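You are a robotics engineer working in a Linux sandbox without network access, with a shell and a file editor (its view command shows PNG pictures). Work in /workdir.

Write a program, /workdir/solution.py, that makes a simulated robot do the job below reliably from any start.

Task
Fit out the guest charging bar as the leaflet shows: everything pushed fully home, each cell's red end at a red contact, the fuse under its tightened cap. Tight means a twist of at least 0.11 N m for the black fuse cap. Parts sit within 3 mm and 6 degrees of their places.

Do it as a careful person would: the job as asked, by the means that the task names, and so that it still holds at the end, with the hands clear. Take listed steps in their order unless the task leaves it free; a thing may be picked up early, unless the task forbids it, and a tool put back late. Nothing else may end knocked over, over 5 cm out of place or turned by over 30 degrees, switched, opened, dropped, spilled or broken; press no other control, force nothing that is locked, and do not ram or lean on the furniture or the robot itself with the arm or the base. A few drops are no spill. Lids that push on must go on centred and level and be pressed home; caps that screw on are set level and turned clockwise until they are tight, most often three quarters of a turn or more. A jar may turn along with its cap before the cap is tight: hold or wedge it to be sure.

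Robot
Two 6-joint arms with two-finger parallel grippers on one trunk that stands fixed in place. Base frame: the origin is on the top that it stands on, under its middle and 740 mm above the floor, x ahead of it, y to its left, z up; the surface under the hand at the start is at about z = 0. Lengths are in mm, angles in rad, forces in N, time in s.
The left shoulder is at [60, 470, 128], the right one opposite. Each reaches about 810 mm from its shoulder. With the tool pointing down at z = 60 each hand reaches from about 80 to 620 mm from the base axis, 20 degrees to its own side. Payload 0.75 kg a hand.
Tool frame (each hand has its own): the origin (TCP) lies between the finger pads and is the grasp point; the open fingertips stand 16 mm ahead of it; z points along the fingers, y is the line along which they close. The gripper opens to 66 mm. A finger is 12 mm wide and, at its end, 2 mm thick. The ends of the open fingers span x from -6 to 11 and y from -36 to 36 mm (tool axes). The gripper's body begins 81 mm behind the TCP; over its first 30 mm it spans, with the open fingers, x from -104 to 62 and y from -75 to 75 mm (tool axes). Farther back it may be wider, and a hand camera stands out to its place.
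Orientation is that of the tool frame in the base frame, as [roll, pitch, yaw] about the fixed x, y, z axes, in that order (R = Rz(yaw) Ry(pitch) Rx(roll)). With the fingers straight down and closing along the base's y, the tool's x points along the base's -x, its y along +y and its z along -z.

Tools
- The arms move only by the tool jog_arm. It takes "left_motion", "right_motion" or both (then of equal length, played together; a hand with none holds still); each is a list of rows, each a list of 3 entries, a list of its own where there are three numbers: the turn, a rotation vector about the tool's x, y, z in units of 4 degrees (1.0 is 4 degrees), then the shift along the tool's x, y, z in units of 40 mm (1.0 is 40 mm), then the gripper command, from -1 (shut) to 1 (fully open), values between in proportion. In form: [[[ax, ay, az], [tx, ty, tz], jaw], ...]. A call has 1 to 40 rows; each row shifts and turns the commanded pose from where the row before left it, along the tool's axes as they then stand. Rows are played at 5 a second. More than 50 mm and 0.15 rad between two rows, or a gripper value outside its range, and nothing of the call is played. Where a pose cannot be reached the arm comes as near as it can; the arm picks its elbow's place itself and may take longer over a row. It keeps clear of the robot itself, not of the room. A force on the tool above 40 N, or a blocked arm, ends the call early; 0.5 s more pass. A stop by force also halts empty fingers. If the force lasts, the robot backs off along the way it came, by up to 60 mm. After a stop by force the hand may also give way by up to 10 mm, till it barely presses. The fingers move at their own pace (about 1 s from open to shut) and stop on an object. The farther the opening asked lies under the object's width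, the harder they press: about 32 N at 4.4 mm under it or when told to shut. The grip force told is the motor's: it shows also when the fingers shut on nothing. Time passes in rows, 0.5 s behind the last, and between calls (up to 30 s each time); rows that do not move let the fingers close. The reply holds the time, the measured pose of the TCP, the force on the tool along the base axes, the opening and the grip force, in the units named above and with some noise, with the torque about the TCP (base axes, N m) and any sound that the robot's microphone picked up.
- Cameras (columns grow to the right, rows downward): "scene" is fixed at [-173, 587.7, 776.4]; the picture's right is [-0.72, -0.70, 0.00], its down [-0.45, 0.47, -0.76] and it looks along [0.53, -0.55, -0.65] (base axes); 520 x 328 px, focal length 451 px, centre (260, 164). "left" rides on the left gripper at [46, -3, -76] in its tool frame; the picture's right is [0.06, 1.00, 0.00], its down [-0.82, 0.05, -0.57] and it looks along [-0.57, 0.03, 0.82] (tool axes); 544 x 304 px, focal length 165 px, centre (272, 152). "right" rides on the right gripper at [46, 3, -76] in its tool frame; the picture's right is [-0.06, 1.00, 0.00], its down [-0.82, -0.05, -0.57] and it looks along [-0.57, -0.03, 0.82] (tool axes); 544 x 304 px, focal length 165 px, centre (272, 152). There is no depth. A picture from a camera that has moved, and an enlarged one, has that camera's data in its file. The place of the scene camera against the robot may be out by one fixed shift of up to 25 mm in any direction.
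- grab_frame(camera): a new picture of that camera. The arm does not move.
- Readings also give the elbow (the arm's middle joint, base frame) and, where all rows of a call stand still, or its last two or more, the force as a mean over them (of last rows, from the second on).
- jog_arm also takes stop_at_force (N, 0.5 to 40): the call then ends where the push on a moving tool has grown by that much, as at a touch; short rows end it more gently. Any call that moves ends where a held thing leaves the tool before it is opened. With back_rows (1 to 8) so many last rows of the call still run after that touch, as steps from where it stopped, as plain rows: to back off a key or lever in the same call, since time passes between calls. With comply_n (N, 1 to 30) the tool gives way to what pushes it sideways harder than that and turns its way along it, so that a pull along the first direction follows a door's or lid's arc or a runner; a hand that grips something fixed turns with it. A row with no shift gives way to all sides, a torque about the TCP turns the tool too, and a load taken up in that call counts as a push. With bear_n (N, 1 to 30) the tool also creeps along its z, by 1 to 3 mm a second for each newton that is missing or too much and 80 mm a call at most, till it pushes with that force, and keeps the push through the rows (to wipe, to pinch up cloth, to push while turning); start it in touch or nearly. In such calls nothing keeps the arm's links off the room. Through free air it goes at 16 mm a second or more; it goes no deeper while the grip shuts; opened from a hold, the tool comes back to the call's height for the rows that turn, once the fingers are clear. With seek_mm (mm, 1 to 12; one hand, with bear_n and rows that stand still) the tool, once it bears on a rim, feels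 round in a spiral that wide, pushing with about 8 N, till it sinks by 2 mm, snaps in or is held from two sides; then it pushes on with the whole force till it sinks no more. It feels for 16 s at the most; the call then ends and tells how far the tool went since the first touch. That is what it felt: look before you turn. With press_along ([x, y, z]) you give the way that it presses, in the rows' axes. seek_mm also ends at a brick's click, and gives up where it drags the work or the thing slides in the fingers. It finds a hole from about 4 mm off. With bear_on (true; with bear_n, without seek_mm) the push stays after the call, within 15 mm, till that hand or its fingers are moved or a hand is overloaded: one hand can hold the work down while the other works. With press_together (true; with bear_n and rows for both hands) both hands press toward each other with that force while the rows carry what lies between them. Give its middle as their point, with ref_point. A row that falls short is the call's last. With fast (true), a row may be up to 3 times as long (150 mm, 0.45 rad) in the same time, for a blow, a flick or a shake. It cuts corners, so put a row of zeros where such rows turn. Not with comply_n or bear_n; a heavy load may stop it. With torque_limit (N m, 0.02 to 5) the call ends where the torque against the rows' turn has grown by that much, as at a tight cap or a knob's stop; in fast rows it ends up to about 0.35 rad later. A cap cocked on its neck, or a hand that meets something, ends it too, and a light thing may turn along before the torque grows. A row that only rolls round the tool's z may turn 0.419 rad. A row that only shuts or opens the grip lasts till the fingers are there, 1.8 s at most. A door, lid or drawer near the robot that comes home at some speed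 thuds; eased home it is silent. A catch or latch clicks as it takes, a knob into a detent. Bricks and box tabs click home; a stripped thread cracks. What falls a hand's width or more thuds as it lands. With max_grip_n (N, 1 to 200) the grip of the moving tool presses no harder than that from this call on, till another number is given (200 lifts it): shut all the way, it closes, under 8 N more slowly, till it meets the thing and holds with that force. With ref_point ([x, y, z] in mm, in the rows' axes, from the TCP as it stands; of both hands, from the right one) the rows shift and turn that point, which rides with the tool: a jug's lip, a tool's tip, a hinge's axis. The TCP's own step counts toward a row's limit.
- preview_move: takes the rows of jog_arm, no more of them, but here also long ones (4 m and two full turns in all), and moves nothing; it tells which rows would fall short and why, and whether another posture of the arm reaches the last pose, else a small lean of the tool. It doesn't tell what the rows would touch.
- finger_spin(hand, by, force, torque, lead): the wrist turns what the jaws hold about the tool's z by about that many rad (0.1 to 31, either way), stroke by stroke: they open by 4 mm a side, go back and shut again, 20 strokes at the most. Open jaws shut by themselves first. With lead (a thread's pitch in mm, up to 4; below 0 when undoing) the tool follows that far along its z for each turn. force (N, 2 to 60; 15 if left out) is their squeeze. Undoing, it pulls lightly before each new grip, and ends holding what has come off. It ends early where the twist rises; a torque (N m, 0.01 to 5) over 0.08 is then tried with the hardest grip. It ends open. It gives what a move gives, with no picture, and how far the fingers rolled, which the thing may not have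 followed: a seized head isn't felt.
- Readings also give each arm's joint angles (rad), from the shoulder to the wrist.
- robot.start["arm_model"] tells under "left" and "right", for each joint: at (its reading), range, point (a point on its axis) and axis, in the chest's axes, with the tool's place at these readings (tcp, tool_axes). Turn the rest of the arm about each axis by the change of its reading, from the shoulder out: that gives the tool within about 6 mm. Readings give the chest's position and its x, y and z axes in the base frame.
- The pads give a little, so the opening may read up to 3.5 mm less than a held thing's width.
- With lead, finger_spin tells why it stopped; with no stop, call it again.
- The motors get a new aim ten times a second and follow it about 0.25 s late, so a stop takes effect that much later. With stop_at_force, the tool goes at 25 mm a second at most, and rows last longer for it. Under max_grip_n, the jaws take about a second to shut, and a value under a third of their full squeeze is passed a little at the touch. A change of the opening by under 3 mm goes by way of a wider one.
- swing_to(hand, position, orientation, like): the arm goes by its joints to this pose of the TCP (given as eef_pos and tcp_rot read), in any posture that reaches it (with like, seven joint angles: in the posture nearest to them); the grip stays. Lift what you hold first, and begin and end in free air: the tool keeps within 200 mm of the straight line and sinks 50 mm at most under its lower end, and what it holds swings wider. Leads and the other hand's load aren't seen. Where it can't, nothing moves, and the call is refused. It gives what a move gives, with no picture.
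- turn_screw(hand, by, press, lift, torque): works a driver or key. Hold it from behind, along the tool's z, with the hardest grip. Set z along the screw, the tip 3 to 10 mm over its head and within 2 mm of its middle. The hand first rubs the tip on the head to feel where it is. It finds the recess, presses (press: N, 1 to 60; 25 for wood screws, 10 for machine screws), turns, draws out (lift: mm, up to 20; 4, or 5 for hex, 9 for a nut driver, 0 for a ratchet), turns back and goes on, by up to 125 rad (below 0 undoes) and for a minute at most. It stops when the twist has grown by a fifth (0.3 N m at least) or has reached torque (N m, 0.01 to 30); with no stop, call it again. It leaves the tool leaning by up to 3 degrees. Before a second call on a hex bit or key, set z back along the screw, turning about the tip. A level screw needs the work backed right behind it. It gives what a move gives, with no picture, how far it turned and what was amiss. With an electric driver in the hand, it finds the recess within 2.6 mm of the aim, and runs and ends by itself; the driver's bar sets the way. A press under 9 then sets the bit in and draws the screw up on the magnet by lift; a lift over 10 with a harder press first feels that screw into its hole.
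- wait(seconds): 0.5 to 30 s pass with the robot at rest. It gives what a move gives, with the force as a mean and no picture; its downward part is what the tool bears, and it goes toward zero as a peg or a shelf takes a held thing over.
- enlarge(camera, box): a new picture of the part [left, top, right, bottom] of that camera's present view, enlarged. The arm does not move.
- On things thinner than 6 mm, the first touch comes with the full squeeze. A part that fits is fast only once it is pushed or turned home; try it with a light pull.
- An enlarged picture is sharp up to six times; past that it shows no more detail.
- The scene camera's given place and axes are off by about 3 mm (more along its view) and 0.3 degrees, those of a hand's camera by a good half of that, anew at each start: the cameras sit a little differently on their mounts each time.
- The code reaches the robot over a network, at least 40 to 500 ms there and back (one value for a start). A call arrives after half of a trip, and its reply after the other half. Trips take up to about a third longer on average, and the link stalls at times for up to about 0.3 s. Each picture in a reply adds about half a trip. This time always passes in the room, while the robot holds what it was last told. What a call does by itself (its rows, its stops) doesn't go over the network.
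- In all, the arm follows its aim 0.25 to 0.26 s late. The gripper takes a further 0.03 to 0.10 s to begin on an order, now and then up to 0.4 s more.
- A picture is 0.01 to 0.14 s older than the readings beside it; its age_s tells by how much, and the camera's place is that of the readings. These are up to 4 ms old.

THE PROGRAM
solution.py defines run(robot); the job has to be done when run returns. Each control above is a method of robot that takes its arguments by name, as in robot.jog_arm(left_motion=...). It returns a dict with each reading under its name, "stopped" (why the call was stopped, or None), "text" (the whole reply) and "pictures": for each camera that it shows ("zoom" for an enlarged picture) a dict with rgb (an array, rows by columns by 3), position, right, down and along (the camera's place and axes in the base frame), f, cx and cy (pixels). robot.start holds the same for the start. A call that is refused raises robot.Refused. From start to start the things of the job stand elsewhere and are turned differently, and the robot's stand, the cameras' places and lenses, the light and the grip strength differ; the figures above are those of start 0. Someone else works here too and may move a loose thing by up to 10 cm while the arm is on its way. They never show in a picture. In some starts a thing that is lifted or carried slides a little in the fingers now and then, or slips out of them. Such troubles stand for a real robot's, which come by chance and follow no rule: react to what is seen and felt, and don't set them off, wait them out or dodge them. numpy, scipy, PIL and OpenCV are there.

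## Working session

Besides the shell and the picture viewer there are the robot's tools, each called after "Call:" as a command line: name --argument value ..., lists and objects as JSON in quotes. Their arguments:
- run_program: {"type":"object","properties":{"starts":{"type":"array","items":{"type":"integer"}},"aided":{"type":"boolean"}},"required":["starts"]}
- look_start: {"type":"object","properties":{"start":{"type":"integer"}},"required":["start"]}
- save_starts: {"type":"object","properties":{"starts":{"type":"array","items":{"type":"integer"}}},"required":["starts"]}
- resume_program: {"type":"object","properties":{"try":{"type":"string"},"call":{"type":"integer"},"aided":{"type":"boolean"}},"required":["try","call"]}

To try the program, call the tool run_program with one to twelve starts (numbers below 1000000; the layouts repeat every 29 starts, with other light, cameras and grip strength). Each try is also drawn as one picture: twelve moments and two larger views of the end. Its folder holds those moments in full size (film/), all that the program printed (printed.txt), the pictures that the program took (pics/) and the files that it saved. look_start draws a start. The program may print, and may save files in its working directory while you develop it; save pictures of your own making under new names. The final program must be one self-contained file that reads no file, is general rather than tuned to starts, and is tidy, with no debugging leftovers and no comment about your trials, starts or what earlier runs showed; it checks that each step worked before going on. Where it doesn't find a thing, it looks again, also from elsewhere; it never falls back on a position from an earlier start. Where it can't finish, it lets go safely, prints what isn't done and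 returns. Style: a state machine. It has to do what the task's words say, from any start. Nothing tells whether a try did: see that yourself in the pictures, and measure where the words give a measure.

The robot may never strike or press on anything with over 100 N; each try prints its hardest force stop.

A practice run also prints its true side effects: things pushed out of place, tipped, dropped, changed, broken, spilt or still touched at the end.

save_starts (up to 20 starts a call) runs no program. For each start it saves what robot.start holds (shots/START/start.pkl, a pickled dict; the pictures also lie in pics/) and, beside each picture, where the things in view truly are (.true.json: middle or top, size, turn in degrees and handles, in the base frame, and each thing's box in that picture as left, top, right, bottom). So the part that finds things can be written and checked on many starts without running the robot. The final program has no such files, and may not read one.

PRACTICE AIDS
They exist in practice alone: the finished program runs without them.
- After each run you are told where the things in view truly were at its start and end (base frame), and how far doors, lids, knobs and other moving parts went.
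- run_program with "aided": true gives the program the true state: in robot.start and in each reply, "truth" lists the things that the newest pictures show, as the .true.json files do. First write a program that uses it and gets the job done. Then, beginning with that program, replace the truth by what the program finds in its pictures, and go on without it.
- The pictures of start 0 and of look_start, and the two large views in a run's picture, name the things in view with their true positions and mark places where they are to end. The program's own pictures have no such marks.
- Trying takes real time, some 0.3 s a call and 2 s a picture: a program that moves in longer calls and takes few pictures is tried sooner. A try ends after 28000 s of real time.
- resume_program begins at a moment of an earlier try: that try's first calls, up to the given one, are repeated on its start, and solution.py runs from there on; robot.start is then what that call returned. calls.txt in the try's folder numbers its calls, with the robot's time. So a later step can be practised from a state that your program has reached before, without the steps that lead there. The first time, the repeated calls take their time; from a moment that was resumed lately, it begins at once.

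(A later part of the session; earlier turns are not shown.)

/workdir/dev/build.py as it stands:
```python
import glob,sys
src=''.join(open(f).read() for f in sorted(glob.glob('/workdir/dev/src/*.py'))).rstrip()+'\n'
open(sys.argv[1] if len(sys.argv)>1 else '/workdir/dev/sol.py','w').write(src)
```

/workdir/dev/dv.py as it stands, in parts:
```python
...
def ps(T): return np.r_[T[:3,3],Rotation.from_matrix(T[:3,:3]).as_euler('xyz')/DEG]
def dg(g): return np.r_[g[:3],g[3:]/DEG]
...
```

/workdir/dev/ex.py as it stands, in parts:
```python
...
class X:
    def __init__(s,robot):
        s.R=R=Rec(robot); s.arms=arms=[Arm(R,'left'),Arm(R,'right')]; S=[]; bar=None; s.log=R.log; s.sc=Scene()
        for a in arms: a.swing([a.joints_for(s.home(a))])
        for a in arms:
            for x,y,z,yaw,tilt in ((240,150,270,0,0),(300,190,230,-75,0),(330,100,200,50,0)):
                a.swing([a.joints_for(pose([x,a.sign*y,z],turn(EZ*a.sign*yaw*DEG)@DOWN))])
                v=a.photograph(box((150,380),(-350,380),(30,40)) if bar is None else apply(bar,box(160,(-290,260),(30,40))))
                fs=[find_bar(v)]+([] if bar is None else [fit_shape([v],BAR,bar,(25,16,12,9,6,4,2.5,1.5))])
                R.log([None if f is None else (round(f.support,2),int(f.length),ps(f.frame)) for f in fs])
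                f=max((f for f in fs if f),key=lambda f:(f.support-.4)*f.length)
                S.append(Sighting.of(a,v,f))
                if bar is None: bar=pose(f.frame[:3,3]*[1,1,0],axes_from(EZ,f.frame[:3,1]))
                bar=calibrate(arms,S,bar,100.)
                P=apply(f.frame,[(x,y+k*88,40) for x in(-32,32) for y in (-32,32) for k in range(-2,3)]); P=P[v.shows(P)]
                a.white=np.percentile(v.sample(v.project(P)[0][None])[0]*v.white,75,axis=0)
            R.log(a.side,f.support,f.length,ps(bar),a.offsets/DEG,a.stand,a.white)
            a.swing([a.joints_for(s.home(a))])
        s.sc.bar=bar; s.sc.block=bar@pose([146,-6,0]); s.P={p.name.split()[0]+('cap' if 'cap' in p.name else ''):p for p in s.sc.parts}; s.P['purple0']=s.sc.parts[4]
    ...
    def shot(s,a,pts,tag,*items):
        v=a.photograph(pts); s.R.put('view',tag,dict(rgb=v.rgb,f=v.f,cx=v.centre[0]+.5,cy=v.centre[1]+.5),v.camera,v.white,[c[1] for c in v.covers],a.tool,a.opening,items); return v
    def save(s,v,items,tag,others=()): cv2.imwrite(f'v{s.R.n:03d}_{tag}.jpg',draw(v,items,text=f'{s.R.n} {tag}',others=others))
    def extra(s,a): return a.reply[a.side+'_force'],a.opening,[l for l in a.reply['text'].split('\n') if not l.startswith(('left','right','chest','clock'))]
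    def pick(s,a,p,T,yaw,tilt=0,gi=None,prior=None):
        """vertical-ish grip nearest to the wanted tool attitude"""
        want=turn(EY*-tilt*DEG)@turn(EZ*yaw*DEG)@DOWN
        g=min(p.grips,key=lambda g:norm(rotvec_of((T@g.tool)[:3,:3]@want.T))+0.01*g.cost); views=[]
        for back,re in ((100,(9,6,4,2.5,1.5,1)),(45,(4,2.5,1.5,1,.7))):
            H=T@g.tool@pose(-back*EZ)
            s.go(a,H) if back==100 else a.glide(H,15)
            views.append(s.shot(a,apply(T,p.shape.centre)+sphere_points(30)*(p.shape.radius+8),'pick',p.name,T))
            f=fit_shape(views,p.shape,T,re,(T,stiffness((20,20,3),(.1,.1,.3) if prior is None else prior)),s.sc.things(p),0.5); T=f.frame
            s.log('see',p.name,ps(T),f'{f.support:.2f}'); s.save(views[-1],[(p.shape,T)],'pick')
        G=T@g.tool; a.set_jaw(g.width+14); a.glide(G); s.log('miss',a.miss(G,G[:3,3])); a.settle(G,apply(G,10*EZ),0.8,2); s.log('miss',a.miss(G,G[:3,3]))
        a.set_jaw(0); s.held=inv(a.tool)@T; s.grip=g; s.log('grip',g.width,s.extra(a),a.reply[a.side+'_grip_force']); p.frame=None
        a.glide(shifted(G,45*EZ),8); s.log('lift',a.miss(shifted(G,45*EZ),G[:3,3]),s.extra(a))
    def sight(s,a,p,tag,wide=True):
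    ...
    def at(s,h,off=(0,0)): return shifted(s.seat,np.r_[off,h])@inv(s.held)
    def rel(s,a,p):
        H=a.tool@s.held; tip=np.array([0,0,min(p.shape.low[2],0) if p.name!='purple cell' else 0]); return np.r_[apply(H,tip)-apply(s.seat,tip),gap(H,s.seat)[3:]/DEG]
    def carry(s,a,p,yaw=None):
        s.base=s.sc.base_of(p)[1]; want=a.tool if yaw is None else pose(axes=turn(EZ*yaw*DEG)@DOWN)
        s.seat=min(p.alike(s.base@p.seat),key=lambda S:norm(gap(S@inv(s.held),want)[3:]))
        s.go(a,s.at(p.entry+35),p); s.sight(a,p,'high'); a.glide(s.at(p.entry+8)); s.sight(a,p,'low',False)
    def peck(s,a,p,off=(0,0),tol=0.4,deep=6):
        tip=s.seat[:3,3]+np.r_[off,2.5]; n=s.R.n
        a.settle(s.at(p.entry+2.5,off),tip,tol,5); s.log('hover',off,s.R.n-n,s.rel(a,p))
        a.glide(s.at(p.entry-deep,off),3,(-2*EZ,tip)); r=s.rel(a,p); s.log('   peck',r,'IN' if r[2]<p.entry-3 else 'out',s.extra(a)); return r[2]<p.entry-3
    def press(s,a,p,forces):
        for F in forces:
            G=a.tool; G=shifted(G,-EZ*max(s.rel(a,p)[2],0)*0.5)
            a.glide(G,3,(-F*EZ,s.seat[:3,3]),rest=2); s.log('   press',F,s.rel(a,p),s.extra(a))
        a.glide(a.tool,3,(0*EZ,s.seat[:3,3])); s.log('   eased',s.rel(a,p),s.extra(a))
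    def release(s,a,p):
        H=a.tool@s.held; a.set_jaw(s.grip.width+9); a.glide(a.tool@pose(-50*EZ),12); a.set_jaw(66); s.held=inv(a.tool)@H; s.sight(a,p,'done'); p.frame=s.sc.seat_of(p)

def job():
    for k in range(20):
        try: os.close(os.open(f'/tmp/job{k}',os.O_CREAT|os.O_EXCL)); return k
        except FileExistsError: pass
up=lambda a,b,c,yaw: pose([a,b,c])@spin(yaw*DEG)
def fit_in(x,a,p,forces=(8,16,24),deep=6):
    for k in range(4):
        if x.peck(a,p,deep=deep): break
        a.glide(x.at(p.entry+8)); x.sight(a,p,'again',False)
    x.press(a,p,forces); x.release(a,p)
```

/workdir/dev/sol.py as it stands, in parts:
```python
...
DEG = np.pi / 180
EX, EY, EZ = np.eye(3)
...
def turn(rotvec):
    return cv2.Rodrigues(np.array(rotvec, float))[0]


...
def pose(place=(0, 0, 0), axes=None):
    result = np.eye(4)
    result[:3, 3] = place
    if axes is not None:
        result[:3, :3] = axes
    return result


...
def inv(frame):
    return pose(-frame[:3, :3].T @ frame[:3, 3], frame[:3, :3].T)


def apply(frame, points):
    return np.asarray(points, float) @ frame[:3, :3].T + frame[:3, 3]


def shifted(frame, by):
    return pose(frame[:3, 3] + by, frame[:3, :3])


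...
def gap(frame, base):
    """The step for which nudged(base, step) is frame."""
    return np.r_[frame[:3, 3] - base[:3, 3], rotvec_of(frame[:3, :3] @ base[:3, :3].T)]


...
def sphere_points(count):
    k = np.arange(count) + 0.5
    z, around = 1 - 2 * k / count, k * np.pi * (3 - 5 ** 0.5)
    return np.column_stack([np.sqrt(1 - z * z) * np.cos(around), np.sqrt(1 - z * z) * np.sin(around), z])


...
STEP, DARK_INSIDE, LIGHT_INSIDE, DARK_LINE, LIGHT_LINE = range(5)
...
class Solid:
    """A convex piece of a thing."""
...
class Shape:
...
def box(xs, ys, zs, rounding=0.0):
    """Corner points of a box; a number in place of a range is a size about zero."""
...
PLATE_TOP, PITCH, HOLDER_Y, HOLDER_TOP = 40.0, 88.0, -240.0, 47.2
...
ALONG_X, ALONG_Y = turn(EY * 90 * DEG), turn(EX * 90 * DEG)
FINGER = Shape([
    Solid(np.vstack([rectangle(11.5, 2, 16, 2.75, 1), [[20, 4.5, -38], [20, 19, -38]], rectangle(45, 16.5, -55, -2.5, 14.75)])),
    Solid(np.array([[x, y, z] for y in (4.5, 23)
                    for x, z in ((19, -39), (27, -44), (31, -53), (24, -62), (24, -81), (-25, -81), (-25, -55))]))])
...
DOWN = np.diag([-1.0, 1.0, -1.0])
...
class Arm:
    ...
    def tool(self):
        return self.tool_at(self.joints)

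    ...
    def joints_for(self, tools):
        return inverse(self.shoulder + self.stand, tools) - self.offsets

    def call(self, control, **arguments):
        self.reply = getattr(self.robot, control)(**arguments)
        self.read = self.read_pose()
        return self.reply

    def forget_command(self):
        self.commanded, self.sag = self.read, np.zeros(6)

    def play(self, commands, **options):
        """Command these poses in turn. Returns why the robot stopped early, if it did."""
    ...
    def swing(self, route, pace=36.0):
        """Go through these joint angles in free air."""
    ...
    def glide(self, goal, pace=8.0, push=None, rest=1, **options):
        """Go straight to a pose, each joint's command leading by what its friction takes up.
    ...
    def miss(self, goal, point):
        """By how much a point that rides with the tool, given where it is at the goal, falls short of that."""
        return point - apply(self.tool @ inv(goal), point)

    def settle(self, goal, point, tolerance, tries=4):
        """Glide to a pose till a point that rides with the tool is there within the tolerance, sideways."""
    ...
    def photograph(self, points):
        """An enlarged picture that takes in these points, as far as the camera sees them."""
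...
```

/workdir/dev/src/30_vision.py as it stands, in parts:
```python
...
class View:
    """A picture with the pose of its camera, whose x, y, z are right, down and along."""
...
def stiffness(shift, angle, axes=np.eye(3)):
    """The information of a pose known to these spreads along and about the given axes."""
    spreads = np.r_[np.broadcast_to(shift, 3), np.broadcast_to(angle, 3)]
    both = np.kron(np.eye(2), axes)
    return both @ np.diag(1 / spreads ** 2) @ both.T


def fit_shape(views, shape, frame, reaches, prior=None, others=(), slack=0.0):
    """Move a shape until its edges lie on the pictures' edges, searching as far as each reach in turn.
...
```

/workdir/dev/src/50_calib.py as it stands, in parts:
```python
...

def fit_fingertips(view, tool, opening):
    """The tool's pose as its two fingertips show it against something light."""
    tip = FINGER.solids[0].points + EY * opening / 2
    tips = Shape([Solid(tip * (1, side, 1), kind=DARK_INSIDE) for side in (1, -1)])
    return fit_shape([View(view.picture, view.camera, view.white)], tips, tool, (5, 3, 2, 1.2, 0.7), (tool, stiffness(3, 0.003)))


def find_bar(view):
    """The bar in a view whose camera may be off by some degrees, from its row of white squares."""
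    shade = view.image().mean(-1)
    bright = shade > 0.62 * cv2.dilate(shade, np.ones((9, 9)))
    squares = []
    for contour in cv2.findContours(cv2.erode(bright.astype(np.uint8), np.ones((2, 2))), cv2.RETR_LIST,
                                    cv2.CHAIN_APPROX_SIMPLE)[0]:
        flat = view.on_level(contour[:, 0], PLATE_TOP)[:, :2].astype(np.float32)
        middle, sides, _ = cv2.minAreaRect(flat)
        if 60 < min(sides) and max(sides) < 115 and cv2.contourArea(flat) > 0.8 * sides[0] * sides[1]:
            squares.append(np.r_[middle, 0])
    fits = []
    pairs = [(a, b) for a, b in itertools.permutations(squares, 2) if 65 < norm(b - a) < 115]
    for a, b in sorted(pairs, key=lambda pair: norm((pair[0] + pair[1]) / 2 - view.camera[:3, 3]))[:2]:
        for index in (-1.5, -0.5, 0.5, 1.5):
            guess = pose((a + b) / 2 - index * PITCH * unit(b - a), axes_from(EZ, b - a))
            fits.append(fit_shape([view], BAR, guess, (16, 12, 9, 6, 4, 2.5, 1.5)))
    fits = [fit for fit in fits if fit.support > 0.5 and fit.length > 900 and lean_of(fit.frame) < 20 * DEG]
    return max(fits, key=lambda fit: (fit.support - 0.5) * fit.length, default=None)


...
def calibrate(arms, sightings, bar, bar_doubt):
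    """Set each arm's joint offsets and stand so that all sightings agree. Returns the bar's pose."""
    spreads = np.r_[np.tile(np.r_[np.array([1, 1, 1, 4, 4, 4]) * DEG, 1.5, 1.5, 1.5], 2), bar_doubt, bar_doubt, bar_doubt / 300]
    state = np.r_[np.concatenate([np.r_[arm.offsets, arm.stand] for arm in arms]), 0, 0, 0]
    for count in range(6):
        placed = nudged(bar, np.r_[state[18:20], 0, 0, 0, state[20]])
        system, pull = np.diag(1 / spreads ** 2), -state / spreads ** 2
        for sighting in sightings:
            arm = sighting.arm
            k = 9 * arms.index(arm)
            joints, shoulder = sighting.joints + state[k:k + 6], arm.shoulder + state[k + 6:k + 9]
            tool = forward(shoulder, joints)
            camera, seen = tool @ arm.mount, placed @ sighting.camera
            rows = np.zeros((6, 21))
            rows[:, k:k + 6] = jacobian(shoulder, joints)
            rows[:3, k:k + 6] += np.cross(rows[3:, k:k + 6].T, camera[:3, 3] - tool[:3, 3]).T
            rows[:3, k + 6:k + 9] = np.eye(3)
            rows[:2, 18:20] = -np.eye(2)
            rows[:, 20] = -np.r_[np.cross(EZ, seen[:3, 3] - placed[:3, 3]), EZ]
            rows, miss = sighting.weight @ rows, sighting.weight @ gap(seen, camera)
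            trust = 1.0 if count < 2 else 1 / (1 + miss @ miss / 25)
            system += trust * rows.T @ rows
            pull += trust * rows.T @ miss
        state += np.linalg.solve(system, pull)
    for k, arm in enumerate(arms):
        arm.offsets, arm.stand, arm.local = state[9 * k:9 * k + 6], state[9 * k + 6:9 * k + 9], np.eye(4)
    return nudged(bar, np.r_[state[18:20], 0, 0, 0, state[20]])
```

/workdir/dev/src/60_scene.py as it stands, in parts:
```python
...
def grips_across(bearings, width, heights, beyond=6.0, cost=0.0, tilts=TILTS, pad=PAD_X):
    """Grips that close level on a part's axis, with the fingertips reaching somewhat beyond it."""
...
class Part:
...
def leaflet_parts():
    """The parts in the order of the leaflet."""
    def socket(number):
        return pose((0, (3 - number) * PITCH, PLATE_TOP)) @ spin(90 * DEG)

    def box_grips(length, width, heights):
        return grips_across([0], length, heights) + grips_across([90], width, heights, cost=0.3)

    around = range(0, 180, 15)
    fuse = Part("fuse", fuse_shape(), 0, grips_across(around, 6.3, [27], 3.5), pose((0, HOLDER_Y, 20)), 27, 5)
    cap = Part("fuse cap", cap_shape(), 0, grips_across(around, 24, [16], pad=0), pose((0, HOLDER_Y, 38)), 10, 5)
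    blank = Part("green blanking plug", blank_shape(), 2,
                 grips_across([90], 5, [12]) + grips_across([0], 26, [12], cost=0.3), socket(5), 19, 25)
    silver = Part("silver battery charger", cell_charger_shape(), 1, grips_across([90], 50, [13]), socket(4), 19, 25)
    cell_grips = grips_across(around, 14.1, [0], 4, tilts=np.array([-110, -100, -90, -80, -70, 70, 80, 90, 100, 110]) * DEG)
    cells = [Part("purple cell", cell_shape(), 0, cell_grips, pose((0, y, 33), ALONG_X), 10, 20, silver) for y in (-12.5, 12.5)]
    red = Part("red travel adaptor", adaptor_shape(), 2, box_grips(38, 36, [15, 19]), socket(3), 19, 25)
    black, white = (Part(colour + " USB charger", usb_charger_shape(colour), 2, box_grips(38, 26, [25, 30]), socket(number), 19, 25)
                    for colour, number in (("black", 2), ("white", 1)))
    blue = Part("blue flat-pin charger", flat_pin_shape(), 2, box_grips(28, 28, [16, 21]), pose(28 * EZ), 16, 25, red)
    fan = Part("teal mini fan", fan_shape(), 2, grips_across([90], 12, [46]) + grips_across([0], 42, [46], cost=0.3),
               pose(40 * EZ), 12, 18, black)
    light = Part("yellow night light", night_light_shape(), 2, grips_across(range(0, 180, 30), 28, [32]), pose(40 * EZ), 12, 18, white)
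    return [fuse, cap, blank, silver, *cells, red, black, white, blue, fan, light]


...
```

```bash
cd /workdir/dev; python3 - <<'E'
import re
p='src/60_scene.py'; s=open(p).read()
s=s.replace("pose((0, HOLDER_Y, 20)), 27, 5)","pose((0, HOLDER_Y, 29)), 18, 5)").replace("pose((0, HOLDER_Y, 38)), 10, 5)","pose((0, HOLDER_Y, 47)), 14, 5)")
s=s.replace("pose((0, y, 33), ALONG_X), 10, 20, silver)","pose((0, y, 33.2), ALONG_X), 11.6, 20, silver)")
s=s.replace("""grips_across([90], 12, [46]) + grips_across([0], 42, [46], cost=0.3),
               pose(40 * EZ), 12, 18, black)""","""grips_across([90], 12, [16]) + grips_across([0], 42, [49], cost=1.5),
               pose(40 * EZ), 9, 18, black)""")
s=s.replace("""grips_across(range(0, 180, 30), 28, [32]), pose(40 * EZ), 12, 18, white)""","""box_grips(20, 12, [11]) + grips_across(range(0, 180, 30), 28, [35], cost=2),
                 pose(40 * EZ), 9, 18, white)""")
open(p,'w').write(s)
p='src/50_calib.py'; s=open(p).read()
a=s.index('def fit_fingertips'); b=s.index('def find_bar')
s=s[:a]+'''def fit_fingertips(arm, pictures):
    """Where the fingertips truly are in the told frame of the tool, from pictures of the empty hand."""
    tip = FINGER.solids[0].points + EY * arm.opening / 2
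    tips = Shape([Solid(tip * (1, side, 1), kind=DARK_INSIDE) for side in (1, -1)])
    views = [View(picture, arm.told_mount, arm.white) for picture in pictures]
    return fit_shape(views, tips, pose(), (5, 3, 2, 1.2, 0.7), (pose(), stiffness(3, 0.003)))


'''+s[b:]
s=s.replace("arm.offsets, arm.stand, arm.local = state[9 * k:9 * k + 6], state[9 * k + 6:9 * k + 9], np.eye(4)","arm.offsets, arm.stand = state[9 * k:9 * k + 6], state[9 * k + 6:9 * k + 9]")
open(p,'w').write(s)
p='ex.py'; s=open(p).read()
s=s.replace("""        for a in arms:
            for x,y,z,yaw,tilt""","""        for a in arms:
            tp=[]
            for x,y,z,yaw,tilt""")
s=s.replace("""                v=a.photograph(box((150,380)""","""                if len(tp)<1:
                    tp.append(a.photograph(apply(a.tool,box(20,84,(-8,20)))).picture); f=fit_fingertips(a,tp); R.log('tips',ps(f.frame),f.support,f.length); a.mount=inv(f.frame)@a.told_mount
                else:
                    tp.append(a.photograph(apply(a.tool,box(20,84,(-8,20)))).picture); f=fit_fingertips(a,tp[-1:]); R.log('tips again',ps(f.frame),f.support,f.length)
                R.put('tips',tp[-1],a.told_mount,a.opening)
                v=a.photograph(box((150,380)""")
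s=s.replace("g=min(p.grips,key=","g=min([g for g in p.grips if gi is None or gi(g)],key=")
s=s.replace("""        a.glide(a.tool,3,(0*EZ,s.seat[:3,3])); s.log('   eased'""","""            if 'snap' in a.reply['text']: break
        a.glide(a.tool,3,(0*EZ,s.seat[:3,3])); s.log('   eased'""")
s=s.replace("""    def press(s,a,p,forces):""","""    def seek(s,a,p,off=(0,0),bear=8,wide=3):
        tip=s.seat[:3,3]+np.r_[off,2.5]; a.settle(s.at(p.entry+2.5,off),tip,0.6,2); s.log('hover',off,s.rel(a,p)); t=s.R.clock
        a.play([a.commanded]*2,bear_n=bear,seek_mm=wide,press_along=(-a.tool[2,:3]).round(4).tolist()); a.forget_command(); r=s.rel(a,p)
        s.log('   seek',round(s.R.clock-t,1),r,'IN' if r[2]<p.entry-3 else 'out',s.extra(a)); return r[2]<p.entry-3
    def resync(s,a):
        T=a.read; t=s.R.clock
        try:
            a.call('swing_to',hand=a.side,position=T[:3,3].tolist(),orientation=Rotation.from_matrix(T[:3,:3]).as_euler('xyz').tolist(),like=a.reply[a.side+'_joint angles'])
            a.commanded=T; a.sag=np.zeros(6); s.log('resync',round(s.R.clock-t,1),dg(gap(a.read,T)),s.extra(a))
        except s.R.Refused as e: s.log('refused',e)
    def press(s,a,p,forces):""")
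open(p,'w').write(s)
E
python3 build.py
cat > ../solution.py <<'E'
import sys; sys.path.insert(0,'/workdir/dev')
from ex import *
def usb(x,a,p):
    for off in ((0,0),(0,0),(0,0)):
        x.peck(a,p,off,deep=4.5); x.sight(a,p,'touch',False); a.glide(x.at(p.entry+8)); x.sight(a,p,'again',False)
    for off in ((1.3,0),(0,1.3),(-1.3,-1.3),(0,0)):
        ok=x.seek(a,p,off); snap='snap' in a.reply['text']; x.sight(a,p,'sought',False)
        if snap or off==(0,0): break
        a.glide(x.at(p.entry+12)); x.resync(a); a.glide(x.at(p.entry+8)); x.sight(a,p,'again',False)
    if ok: x.press(a,p,(8,16,24))
    x.release(a,p)
def run(robot):
    j=job(); x=X(robot); L,R=x.arms; P=x.P; x.log('JOB',j,os.getcwd())
    W=x.sc.bar@pose([-280,-18.4,0]); U=lambda *a: W@up(*a); flat=(.01,.01,.3)
    if j==0:
        p=P['white']; x.pick(L,p,U(396,202,24,89),0,prior=flat); x.carry(L,p); fit_in(x,L,p)
        p=P['yellow']; x.pick(L,p,U(359,280,9,-130),-40,50,gi=lambda g:g.width==20,prior=flat); x.carry(L,p); usb(x,L,p)
    if j==1:
        p=P['black']; x.pick(L,p,U(394,127,24,89),0,prior=flat); x.carry(L,p); fit_in(x,L,p)
        p=P['teal']; x.pick(L,p,U(461,86,24,89),-90,20,gi=lambda g:g.width==12,prior=flat); x.carry(L,p); usb(x,L,p)
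    if j==2:
        a=R; p=P['fuse']; x.pick(a,p,U(415,-193,4,89),30,prior=flat); x.carry(a,p); fit_in(x,a,p,(3,5),deep=17)
        p=P['fusecap']; x.pick(a,p,U(314,-286,0,0),60,prior=flat); x.log('held',ps(x.held)); x.carry(a,p); x.peck(a,p,deep=8); x.sight(a,p,'near',False)
        a.settle(x.at(2),x.seat[:3,3],0.4); x.press(a,p,(4,)); x.sight(a,p,'set',False)
        for k in range(3):
            t=x.R.clock; a.call('finger_spin',hand=a.side,by=12.,force=20,torque=0.15,lead=2); x.log('spin',x.R.clock-t,ps(a.tool),x.extra(a))
            v=x.shot(a,x.seat[:3,3]+sphere_points(30)*40,'spun',p.name,x.seat); x.save(v,[],'spun')
        a.forget_command(); a.jaw=2*a.opening/66-1; x.release(a,p)
    if j==3:
        a=R; p=P['silver']; x.pick(a,p,U(389,-38,24,89),90,prior=flat); x.carry(a,p); fit_in(x,a,p)
        for p,T in ((P['purple0'],U(466,-135,35,89)@pose(axes=ALONG_X)),(P['purple'],U(428,-134,35,-91)@pose(axes=ALONG_X))):
            x.pick(a,p,T,90 if T[1,2]>0 else -90,prior=(.02,.02,.3)); x.carry(a,p,90)
            for k in range(3):
                ok=x.peck(a,p,deep=10); x.sight(a,p,'touch'); r=x.rel(a,p)
                if r[2]<3: break
                a.glide(x.at(p.entry+8)); x.sight(a,p,'again',False)
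            x.press(a,p,(4,8,16)); x.release(a,p)
    if j==4:
        a=L; rng=np.random.default_rng(0)
        for T0 in (pose([280,100,130],DOWN),pose([260,190,130],turn(-EY*50*DEG)@DOWN)):
            a.swing([a.joints_for(shifted(T0,30*EZ))])
            for back,pace in ((12,3),(25,8),(6,2)):
                for rep in range(3):
                    T=shifted(T0,np.r_[rng.normal(0,2,2),0]); out=[]; c=np.zeros(3)
                    for k in range(4):
                        a.glide(shifted(T,back*EZ),10,(0*EZ,T[:3,3]),rest=0); a.glide(T,pace); out.append(a.miss(T,apply(T,30*EZ)))
                    a.glide(shifted(T,-3*EZ),2); out.append(a.miss(shifted(T,-3*EZ),apply(T,30*EZ)))
                    x.log('approach',back,np.array(out).ravel())
        x.resync(a)
        x.log(x.R.preview_move(left_motion=[[[0,0,0],[0,0,0],1]])['text'],ps(a.commanded),ps(a.read))
E
rm -f /tmp/job*
```

```text
(no output)
```

Call:
run_program --starts '[25,54,83,112,141]'

```text
start 25: the program ran to its end; ended at 178 s after 103 calls; force stops 0; side effects: none; picture: runs/014_start25/film.png
truly, at the start (base frame, mm): ceramic fuse middle [415.0, -193.0, 20.0], turned 89.0 degrees; white usb charger middle [396.0, 202.0, 35.0], turned 89.0 degrees; black usb charger middle [394.0, 127.0, 35.0], turned 89.0 degrees; red travel adaptor middle [392.0, 52.0, 29.0], turned 89.0 degrees; silver battery charger middle [389.0, -38.0, 34.0], turned 89.0 degrees; green blanking plug middle [498.0, -314.0, 19.0], turned 131.0 degrees; yellow night light middle [359.0, 280.0, 30.0], turned -130.0 degrees; teal mini fan middle [461.0, 86.0, 55.0], turned 89.0 degrees; blue flat-pin charger middle [409.0, -253.0, 23.0], turned 167.0 degrees; purple cell middle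 [428.0, -134.0, 35.0], turned -91.0 degrees; purple cell middle [466.0, -135.0, 35.0], turned 89.0 degrees; black fuse cap middle [314.0, -286.0, 13.0], turned -35.0 degrees; plug block middle [421.0, 12.0, 18.0], turned -91.0 degrees; charging bar leaflet middle [623.0, -11.0, 133.0], turned -92.0 degrees; thumb screw middle [318.0, 363.0, 19.0], turned 90.0 degrees; thumb screw middle [362.0, 363.0, 19.0], turned 90.0 degrees
truly, at the end (base frame, mm): ceramic fuse middle [415.0, -193.0, 20.0], turned 89.0 degrees; white usb charger middle [396.0, 202.0, 35.0], turned 88.0 degrees; black usb charger middle [394.0, 127.0, 35.0], turned 88.0 degrees; red travel adaptor middle [392.0, 52.0, 29.0], turned 88.0 degrees; silver battery charger middle [280.0, -70.0, 50.0], turned 90.0 degrees; green blanking plug middle [498.0, -314.0, 19.0], turned 131.0 degrees; yellow night light middle [359.0, 280.0, 30.0], turned -130.0 degrees; teal mini fan middle [461.0, 86.0, 55.0], turned 88.0 degrees; blue flat-pin charger middle [409.0, -253.0, 23.0], turned 167.0 degrees; purple cell middle [268.0, -74.0, 79.0], turned 91.0 degrees; purple cell middle [292.0, -70.0, 80.0], turned 90.0 degrees; black fuse cap middle [314.0, -286.0, 13.0], turned -35.0 degrees; plug block middle [421.0, 12.0, 18.0], turned -92.0 degrees; circuit board middle [316.0, 409.0, 24.0], turned -90.0 degrees; thumb screw middle [318.0, 363.0, 19.0], turned 90.0 degrees; yellow fuse middle [366.0, 409.0, 23.0], turned -90.0 degrees

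start 54: the program ran to its end; ended at 290 s after 82 calls; force stops 0; side effects: none; picture: runs/014_start54/film.png
truly, at the start (base frame, mm): ceramic fuse middle [415.0, -194.0, 20.0], turned 89.0 degrees; white usb charger middle [396.0, 202.0, 35.0], turned 89.0 degrees; black usb charger middle [394.0, 127.0, 35.0], turned 89.0 degrees; red travel adaptor middle [392.0, 52.0, 29.0], turned 89.0 degrees; silver battery charger middle [389.0, -38.0, 34.0], turned 89.0 degrees; green blanking plug middle [498.0, -314.0, 19.0], turned 131.0 degrees; yellow night light middle [359.0, 280.0, 30.0], turned -130.0 degrees; teal mini fan middle [461.0, 85.0, 55.0], turned 89.0 degrees; blue flat-pin charger middle [409.0, -254.0, 23.0], turned 167.0 degrees; purple cell middle [428.0, -134.0, 35.0], turned -91.0 degrees; purple cell middle [466.0, -135.0, 35.0], turned 89.0 degrees; black fuse cap middle [314.0, -286.0, 13.0], turned -35.0 degrees; plug block middle [421.0, 11.0, 18.0], turned -91.0 degrees; thumb screw middle [318.0, 363.0, 19.0], turned 90.0 degrees; thumb screw middle [362.0, 363.0, 19.0], turned 90.0 degrees; small parts block middle [330.0, 395.0, 10.0], turned -90.0 degrees
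truly, at the end (base frame, mm): ceramic fuse middle [280.0, -222.0, 45.0], turned 91.0 degrees; white usb charger middle [396.0, 202.0, 35.0], turned 89.0 degrees; black usb charger middle [394.0, 127.0, 35.0], turned 89.0 degrees; red travel adaptor middle [392.0, 52.0, 29.0], turned 89.0 degrees; silver battery charger middle [389.0, -38.0, 34.0], turned 89.0 degrees; green blanking plug middle [498.0, -314.0, 19.0], turned 131.0 degrees; yellow night light middle [359.0, 280.0, 30.0], turned -130.0 degrees; teal mini fan middle [461.0, 85.0, 55.0], turned 89.0 degrees; blue flat-pin charger middle [409.0, -254.0, 23.0], turned 167.0 degrees; purple cell middle [428.0, -134.0, 35.0], turned -91.0 degrees; purple cell middle [466.0, -135.0, 35.0], turned 89.0 degrees; black fuse cap middle [280.0, -222.0, 53.0], turned -85.0 degrees; blue disc middle [290.0, -420.0, 16.0], turned -70.0 degrees; circuit board middle [316.0, 409.0, 24.0], turned -90.0 degrees; yellow disc middle [420.0, -420.0, 13.0], turned -70.0 degrees; thumb screw middle [318.0, 363.0, 19.0], turned 90.0 degrees

start 83: the program ran to its end; ended at 280 s after 188 calls; force stops 0; side effects: none; picture: runs/014_start83/film.png
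truly, at the start (base frame, mm): ceramic fuse middle [415.0, -193.0, 20.0], turned 89.0 degrees; white usb charger middle [396.0, 202.0, 35.0], turned 89.0 degrees; black usb charger middle [394.0, 127.0, 35.0], turned 89.0 degrees; red travel adaptor middle [392.0, 52.0, 29.0], turned 89.0 degrees; silver battery charger middle [389.0, -38.0, 34.0], turned 89.0 degrees; green blanking plug middle [498.0, -314.0, 19.0], turned 131.0 degrees; yellow night light middle [359.0, 280.0, 30.0], turned -130.0 degrees; teal mini fan middle [461.0, 86.0, 55.0], turned 89.0 degrees; blue flat-pin charger middle [409.0, -253.0, 23.0], turned 167.0 degrees; purple cell middle [428.0, -134.0, 35.0], turned -91.0 degrees; purple cell middle [466.0, -135.0, 35.0], turned 89.0 degrees; black fuse cap middle [314.0, -286.0, 13.0], turned -35.0 degrees; plug block middle [421.0, 12.0, 18.0], turned -91.0 degrees; thumb screw middle [318.0, 363.0, 19.0], turned 90.0 degrees; thumb screw middle [362.0, 363.0, 19.0], turned 90.0 degrees; yellow disc middle [420.0, -420.0, 13.0], turned -70.0 degrees
truly, at the end (base frame, mm): ceramic fuse middle [415.0, -193.0, 20.0], turned 89.0 degrees; white usb charger middle [396.0, 202.0, 35.0], turned 89.0 degrees; black usb charger middle [394.0, 127.0, 35.0], turned 89.0 degrees; red travel adaptor middle [392.0, 52.0, 29.0], turned 89.0 degrees; silver battery charger middle [389.0, -38.0, 34.0], turned 89.0 degrees; green blanking plug middle [498.0, -314.0, 19.0], turned 131.0 degrees; yellow night light middle [359.0, 280.0, 30.0], turned -130.0 degrees; teal mini fan middle [461.0, 86.0, 55.0], turned 89.0 degrees; blue flat-pin charger middle [409.0, -253.0, 23.0], turned 167.0 degrees; purple cell middle [428.0, -134.0, 35.0], turned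 -91.0 degrees; purple cell middle [466.0, -135.0, 35.0], turned 89.0 degrees; black fuse cap middle [314.0, -286.0, 13.0], turned -35.0 degrees; thumb screw middle [318.0, 363.0, 19.0], turned 90.0 degrees; thumb screw middle [362.0, 363.0, 19.0], turned 90.0 degrees; small parts block middle [330.0, 395.0, 10.0], turned -90.0 degrees; circuit board middle [316.0, 409.0, 24.0], turned -90.0 degrees

start 112: the program ran to its end; ended at 171 s after 98 calls; force stops 0; side effects: none; picture: runs/014_start112/film.png
truly, at the start (base frame, mm): ceramic fuse middle [415.0, -194.0, 20.0], turned 89.0 degrees; white usb charger middle [396.0, 202.0, 35.0], turned 89.0 degrees; black usb charger middle [394.0, 127.0, 35.0], turned 89.0 degrees; red travel adaptor middle [392.0, 52.0, 29.0], turned 89.0 degrees; silver battery charger middle [389.0, -38.0, 34.0], turned 89.0 degrees; yellow night light middle [359.0, 280.0, 30.0], turned -130.0 degrees; teal mini fan middle [461.0, 85.0, 55.0], turned 89.0 degrees; blue flat-pin charger middle [409.0, -254.0, 23.0], turned 167.0 degrees; purple cell middle [428.0, -134.0, 35.0], turned -91.0 degrees; purple cell middle [466.0, -135.0, 35.0], turned 89.0 degrees; black fuse cap middle [314.0, -286.0, 13.0], turned -35.0 degrees; plug block middle [421.0, 11.0, 18.0], turned -91.0 degrees; thumb screw middle [318.0, 363.0, 19.0], turned 90.0 degrees; thumb screw middle [362.0, 363.0, 19.0], turned 90.0 degrees; small parts block middle [330.0, 395.0, 10.0], turned -90.0 degrees; circuit board middle [316.0, 409.0, 24.0], turned -90.0 degrees
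truly, at the end (base frame, mm): ceramic fuse middle [415.0, -194.0, 20.0], turned 89.0 degrees; white usb charger middle [396.0, 202.0, 35.0], turned 89.0 degrees; black usb charger middle [280.0, 106.0, 51.0], turned 90.0 degrees; red travel adaptor middle [392.0, 52.0, 29.0], turned 89.0 degrees; silver battery charger middle [389.0, -38.0, 34.0], turned 89.0 degrees; green blanking plug middle [498.0, -314.0, 19.0], turned 131.0 degrees; yellow night light middle [359.0, 280.0, 30.0], turned -130.0 degrees; teal mini fan middle [280.0, 107.0, 111.0], turned 89.0 degrees; blue flat-pin charger middle [409.0, -254.0, 23.0], turned 167.0 degrees; purple cell middle [428.0, -134.0, 35.0], turned -91.0 degrees; purple cell middle [466.0, -135.0, 35.0], turned 89.0 degrees; black fuse cap middle [314.0, -286.0, 13.0], turned -35.0 degrees; plug block middle [421.0, 11.0, 18.0], turned -91.0 degrees; blue disc middle [290.0, -420.0, 16.0], turned -70.0 degrees; winder foot middle [300.0, -590.0, 58.0], turned -90.0 degrees; thumb screw middle [318.0, 363.0, 19.0], turned 90.0 degrees

start 141: the program ran to its end; ended at 209 s after 120 calls; force stops 0; side effects: none; picture: runs/014_start141/film.png
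truly, at the start (base frame, mm): ceramic fuse middle [415.0, -193.0, 20.0], turned 89.0 degrees; white usb charger middle [396.0, 202.0, 35.0], turned 89.0 degrees; black usb charger middle [394.0, 127.0, 35.0], turned 89.0 degrees; red travel adaptor middle [392.0, 52.0, 29.0], turned 89.0 degrees; silver battery charger middle [389.0, -38.0, 34.0], turned 89.0 degrees; green blanking plug middle [498.0, -314.0, 19.0], turned 131.0 degrees; yellow night light middle [359.0, 280.0, 30.0], turned -130.0 degrees; teal mini fan middle [461.0, 86.0, 55.0], turned 89.0 degrees; blue flat-pin charger middle [409.0, -253.0, 23.0], turned 167.0 degrees; purple cell middle [428.0, -134.0, 35.0], turned -91.0 degrees; purple cell middle [466.0, -135.0, 35.0], turned 89.0 degrees; black fuse cap middle [314.0, -286.0, 13.0], turned -35.0 degrees; plug block middle [421.0, 12.0, 18.0], turned -91.0 degrees; thumb screw middle [318.0, 363.0, 19.0], turned 90.0 degrees; thumb screw middle [362.0, 363.0, 19.0], turned 90.0 degrees; charging bar leaflet middle [623.0, -11.0, 133.0], turned -92.0 degrees
truly, at the end (base frame, mm): ceramic fuse middle [415.0, -193.0, 20.0], turned 89.0 degrees; white usb charger middle [280.0, 194.0, 51.0], turned 90.0 degrees; black usb charger middle [394.0, 127.0, 35.0], turned 89.0 degrees; red travel adaptor middle [392.0, 52.0, 29.0], turned 89.0 degrees; silver battery charger middle [389.0, -38.0, 34.0], turned 89.0 degrees; green blanking plug middle [498.0, -314.0, 19.0], turned 131.0 degrees; yellow night light middle [145.0, 211.0, 11.0], turned 124.0 degrees; teal mini fan middle [461.0, 86.0, 55.0], turned 89.0 degrees; blue flat-pin charger middle [409.0, -253.0, 23.0], turned 167.0 degrees; purple cell middle [428.0, -134.0,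 35.0], turned -91.0 degrees; purple cell middle [466.0, -135.0, 35.0], turned 89.0 degrees; black fuse cap middle [314.0, -286.0, 13.0], turned -35.0 degrees; thumb screw middle [318.0, 363.0, 19.0], turned 90.0 degrees; thumb screw middle [362.0, 363.0, 19.0], turned 90.0 degrees; small parts block middle [330.0, 395.0, 10.0], turned -90.0 degrees; circuit board middle [316.0, 409.0, 24.0], turned -90.0 degrees
```

```bash
cd /workdir/runs; grep -h tips 014_start112/log.txt 014_start141/log.txt | cut -c1-90; for s in 112 141; do echo == $s; sed -n '/JOB/,$p' 014_start$s/log.txt | sed -n '/teal\|yellow/,$p' | sed 's/  */ /g' | cut -c1-330; done
```

```text
[4 11s] tips [ 0.68 -0.59 -0.66  0.06 -0.02  0.02] 0.5905705928882451 126.10413197036804
[7 16s] tips again [ 0.6  -0.64 -0.56  0.09 -0.03 -0.01] 0.6389572495654723 126.1041319703
[10 22s] tips again [ 0.65 -0.59 -0.63  0.05 -0.02  0.03] 0.6058824972172582 126.104131970
[14 31s] tips [-1.86 -0.3  -0.38  0.05 -0.01 -0.06] 0.6160768699985985 122.99044969949476
[17 36s] tips again [-1.87 -0.29 -0.49  0.03 -0.   -0.06] 0.6604610300517068 124.547290834
[20 42s] tips again [-1.86 -0.22 -0.11 -0.02  0.03  0.07] 0.595171647333462 126.1041319703
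[4 11s] tips [ 1.23  0.8  -3.62  0.01 -0.02  0.16] 0.5660018194893358 119.87676742862148
[7 14s] tips again [ 1.18  0.82 -3.44 -0.01 -0.05  0.15] 0.6051706159391049 127.6609731058
[10 19s] tips again [ 1.22  0.79 -3.6   0.02 -0.01  0.14] 0.6199146312167826 127.660973105
[14 26s] tips [-1.08 -0.    0.64  0.05  0.01  0.  ] 0.5794607104825202 127.66097310580469
[17 30s] tips again [-1.11  0.04  0.61  0.01 -0.01  0.03] 0.641256321473609 126.1041319703
[20 34s] tips again [-1.06  0.04  0.56  0.03  0.02  0.06] 0.56782458748924 126.10413197036
== 112
[50 95s] see teal mini fan [466.23 89.1 21.48 -0.17 0. 88.72] 0.78
[52 98s] see teal mini fan [466.14 88.78 21.55 -0.49 0.01 88.8 ] 0.77
[54 103s] miss [-0.04 1.09 -2.83]
[55 104s] miss [0.07 0.28 0.77]
[56 106s] grip 12 ([15.1, -16.8, 0.5], 11.0, []) 31.3
[57 108s] lift [ 0.33 -0.19 3.08] ([0.4, 1.5, -6.0], 11.0, [])
[59 111s] high teal mini fan held d [-0.48 0.2 -0.87 -0.07 -0.29 -0.58] 0.34 base d [-0.7 -0.14 -2.51] 0.86 131 rel [ 1.3 3.63 45.37 0.05 0.14 0.52]
[61 114s] low teal mini fan held d [ 0.24 0.33 -0.36 -0.42 0.8 0.44] 0.29 base d [ 0.18 -0.09 -0.33] 0.73 79 rel [-0.67 3.77 20.29 0.45 -0.98 -0.65]
[66 122s] hover (0, 0) 5 [-0.21 0.88 11.24 0.16 0.19 0.13]
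[67 124s] peck [ 0.27 -0.41 7.25 -0.37 -0.08 -0.09] out ([0.5, -1.1, 9.8], 11.0, [])
[68 124s] touch teal mini fan held d [-0.21 -0.3 0.83 0.24 1.33 -0.94] 0.46 base d [-0.41 -0.18 -0.09] 0.72 76 rel [0.22 0.56 6.24 1.01 0.26 0.78]
[70 126s] again teal mini fan held d [ 0.11 0.36 -0.54 -0.28 -1.48 0.46] 0.28 base d [-0.1 -0.11 0.27] 0.76 103 rel [ 0.39 0.73 16.79 -1.3 -0.03 -0.59]
[75 135s] hover (0, 0) 5 [ 0.8 0.04 10.38 0.09 -0.19 0.18]
[76 136s] peck [ 0.34 0.15 6.88 -0.25 -0.07 0.01] out ([1.5, -1.7, 10.2], 11.0, [])
[77 136s] touch teal mini fan held d [-0.06 -0.31 0.45 0.22 1.64 -0.52] 0.47 base d [-0.4 0.06 -0.19] 0.71 77 rel [0.19 0.77 6.33 1.44 0.2 0.38]
[79 139s] again teal mini fan held d [-0.13 0.12 0.3 0.08 -0.14 1.42] 0.34 base d [ 0.54 -0.1 0.04] 0.80 103 rel [-2.32 0.7 15.86 0.14 0.35 -1.39]
[83 145s] hover (0, 0) 4 [ 0.18 -0.09 11.88 -0.05 0.03 -0.06]
[84 147s] peck [ 0.24 0.18 5.89 -0.11 -0.08 -0.06] IN ([3.3, -4.4, 9.5], 11.0, [])
[85 147s] touch teal mini fan held d [ 0.05 0.11 -0.23 -0.28 0.14 -1.67] 0.46 base d [-0.37 -0.1 0.05] 0.75 77 rel [ 0.37 1.11 6.08 -0.01 -0.27 1.56]
[87 150s] again teal mini fan held d [ 0.08 0.16 -0.02 -0.13 0.07 -0.09] 0.33 base d [ 0.28 0.45 -0.18] 0.81 98 rel [-0.79 1.15 15.81 0.28 0. 0.46]
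[88 152s] hover (1.3, 0) [ 0.89 -0.3 11.66 -0.22 0.02 -0.09]
[89 157s] seek 5.1 [ 1.29 -0.88 1.78 -0.74 -0.12 -0.14] IN ([-1.3, 1.3, -0.7], 11.0, ['the left tool went since the first touch: [-0.1, 0.0, -4.9]', 'heard: snap', 'stopped in row 2 (left hand): it sank and bears again, or is held from two sides; the commanded pose is now the measured one'])
[90 157s] sought teal mini fan held d [-0.07 -0.46 -0.09 0.35 -0.1 0.34] 0.46 base d [ 0.49 -0.34 -0. ] 0.74 74 rel [ 0.26 0.49 1.6 -0.77 0.1 -0.54]
[91 159s] press 8 [ 0.15 -0.36 1.37 -0.94 0.06 -0.61] ([3.5, -6.7, 20.6], 11.0, [])
[92 161s] press 16 [ 0.21 -0.42 1.38 -1.06 -0.05 -0.55] ([4.1, -8.7, 26.4], 11.0, [])
[93 163s] press 24 [ 0.17 -0.67 1.09 -1.47 -0.33 -0.6 ] ([5.2, -8.2, 32.0], 11.0, [])
[94 164s] eased [ 0.27 -0.56 1.29 -1.47 -0.33 -0.6 ] ([-0.2, 0.1, 2.0], 11.0, [])
[98 170s] done teal mini fan held d [-2.09 1.15 -0.38 -0.87 -1.09 0.61] 0.55 base d [-0.02 -0.03 -0.01] 0.86 105 rel [ 1.24 -1.5 1.7 -2.63 -1.29 -1.26]
== 141
[51 76s] see yellow night light [ 362.79 285.51 10.51 0.9 0.3 -128.49] 0.71
[53 78s] see yellow night light [ 362.69 284.94 10.01 1.35 0.41 -128.81] 0.67
[55 82s] miss [-0.45 2.24 -3.27]
[57 84s] miss [ 0.54 -0.37 -0.14]
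[58 85s] grip 20 ([5.6, -1.0, 0.4], 20.9, []) 30.3
[59 88s] lift [-0.83 1.16 -2.63] ([-0.1, -3.3, -4.0], 20.9, [])
[61 92s] high yellow night light held d [ 0.62 -0.5 1.43 0.51 0.68 0.48] 0.70 base d [-0.57 -0.63 0.53] 0.78 157 rel [ 2.85 -1.13 47.31 -1.49 -0.34 -0.38]
[63 93s] low yellow night light held d [-0. -0.05 -0.05 -0.13 -0.1 -0.26] 0.67 base d [ 0.13 -0.3 -0.05] 0.79 170 rel [ 1.55 -2.71 17.71 -0.87 -0.73 0.22]
[68 99s] hover (0, 0) 5 [ 0.04 0.2 11.59 0.25 0.02 -0.08]
[69 101s] peck [ 0.5 0.43 5.88 0.07 -0.18 -0.11] IN ([-0.5, -1.5, 9.0], 20.9, [])
[70 101s] touch yellow night light held d [ 0.34 0.1 -0.4 -0.77 1.06 -0.66] 0.60 base d [ 0.35 0.34 -0.3 ] 0.64 103 rel [-0.54 0.2 6.58 0.24 0.89 0.88]
[72 102s] again yellow night light held d [ 0.53 -0.03 -0.47 -0.32 1.31 -0.42] 0.63 base d [-0.18 0.22 0.14] 0.80 150 rel [-1.17 0.37 17.96 -0.11 1.16 0.59]
[75 106s] hover (0, 0) 3 [-0.05 0.3 11.13 0.32 0.06 -0.17]
[76 107s] peck [ 1.81 -1.72 8.37 -0.33 -0.68 -0.48] out ([-1.3, -1.4, 13.1], 20.9, [])
[77 107s] touch yellow night light held d [ 0.44 0.01 -0.46 0.3 1.32 0.25] 0.59 base d [ 0.87 -0.11 -0.08] 0.73 113 rel [ 0.31 -1.37 8.69 -0.37 0.47 -0.86]
[79 109s] again yellow night light held d [ 0.93 -0.01 -0.95 -0.36 1.95 -0.37] 0.51 base d [-0.26 0.14 -0. ] 0.81 145 rel [-0.78 -0.51 17.15 -0.01 1.87 0.51]
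[84 115s] hover (0, 0) 5 [-0.14 0.14 11.56 0.07 -0.1 -0.2 ]
[85 117s] peck [ 1.05 -0.4 8.27 -0.28 -0.51 -0.3 ] out ([-0.6, -1.2, 12.1], 20.7, [])
[86 117s] touch yellow night light held d [ 0.36 0.03 -0.49 -0.19 0.92 -0.01] 0.50 base d [ 0.34 0.03 -0.33] 0.71 108 rel [ 0.43 -0.44 8.66 -0.1 0.22 -0.15]
[88 118s] again yellow night light held d [-0.87 0.03 0.82 -0.1 -1.63 -0.13] 0.54 base d [-0.55 -0.08 0.05] 0.80 159 rel [ 1.93 -0.18 17.31 -0.13 -1.57 0.14]
[90 121s] hover (1.3, 0) [ 0.57 0.75 10.76 0.33 0.21 -0.27]
[91 138s] seek 17.7 [ 1.29 1.25 6.32 -1.82 -1.46 -0.96] out ([4.1, -10.0, 12.1], 19.1, ['the left tool went since the first touch: [-1.6, 1.4, -2.2]'])
[92 138s] sought yellow night light held d [-1.69 0.15 0.33 0.82 3.35 -0.6 ] 0.31 base d [ 0.06 0.19 -0.08] 0.75 109 rel [ 2.33 1.65 7.62 -2.71 1.88 -1.14]
[94 141s] resync 0.8 [-0.2 0.1 -0.2 0.01 0.11 0.11] ([0.1, 0.4, 3.8], 19.1, [])
[96 142s] again yellow night light held d [ 0.85 -0.31 -2.56 -1.07 0.68 0.2 ] 0.44 base d [-0.03 -0.18 0.13] 0.79 104 rel [-3.28 0.97 13.56 1.59 1.11 0.63]
[98 145s] hover (0, 1.3) [ 0.25 0.77 9.45 0.29 0.05 -0.5 ]
[99 163s] seek 18.0 [ 5.23 -4.72 7.83 -1.53 -1.36 -0.82] out ([-5.3, 2.4, 13.8], 18.9, ['the left tool went since the first touch: [2.4, -1.1, -0.5]'])
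[100 163s] sought yellow night light held d [ 1.16 -0.01 -1.16 -1.34 0.97 -0.76] 0.32 base d [ 0.82 -0.06 0.38] 0.60 115 rel [ 2.58 -4.36 7.8 -1.31 -0.5 0.69]
[102 165s] resync 0.8 [-0.4 0.2 -0.4 0.11 0.22 0.2 ] ([0.3, 0.0, 4.6], 18.9, [])
[104 166s] again yellow night light held d [ 1.39 -0.37 -1.71 0.31 3.15 -0.45] 0.31 base d [-1.03 -0.13 -0.14] 0.80 75 rel [-2.56 2.52 10.3 0.58 3.71 0.42]
[106 169s] hover (-1.3, -1.3) [-1.43 -1.2 10.99 0.15 -0.04 0.02]
[107 179s] seek 9.8 [ 8.64 1.13 6.78 -0.82 -1.49 -0.73] out ([-0.8, 7.3, 13.7], 18.9, ['the left tool went since the first touch: [7.1, 5.4, -0.3]'])
[108 179s] sought yellow night light held d [ 1.68 -0.31 -1.87 0.61 2.89 -0.43] 0.35 base d [0.57 0.29 0.02] 0.73 125 rel [ 5.09 0.86 6.86 -1.38 1.28 -0.87]
[110 181s] resync 0.8 [-0.3 0.2 -0.3 0.05 0.11 0.16] ([-0.6, 0.9, 4.2], 18.9, [])
[112 183s] again yellow night light held d [-1.24 0.16 1.01 -1.18 -0.75 -0.7 ] 0.31 base d [-0.87 0.41 -0.17] 0.78 123 rel [ 0.75 1.61 12.88 0.77 -0.2 1.58]
[114 185s] hover (0, 0) [-0.46 0.41 10.95 0.18 -0.11 0.01]
[115 203s] seek 18.2 [ 5.97 -4.8 6.96 -2.07 -1.51 -1.04] out ([-1.4, 7.1, 10.6], 18.9, ['the left tool went since the first touch: [3.8, 0.2, -0.2]'])
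[116 203s] sought yellow night light held d [-0.11 0.06 -1.09 0.09 3.81 0.24] 0.33 base d [ 1.27 -0.57 0.19] 0.67 121 rel [ 3.77 -3.54 7.73 -1.66 2.01 -1.18]
[120 209s] done yellow night light held d [ 2.48 1.72 1.49 -1.52 0.02 1.85] 0.18 base d [-1.61 0.3 -0.13] 0.82 112 rel [ 5.22 -1.84 5.12 0.65 1.78 -0.78]
```

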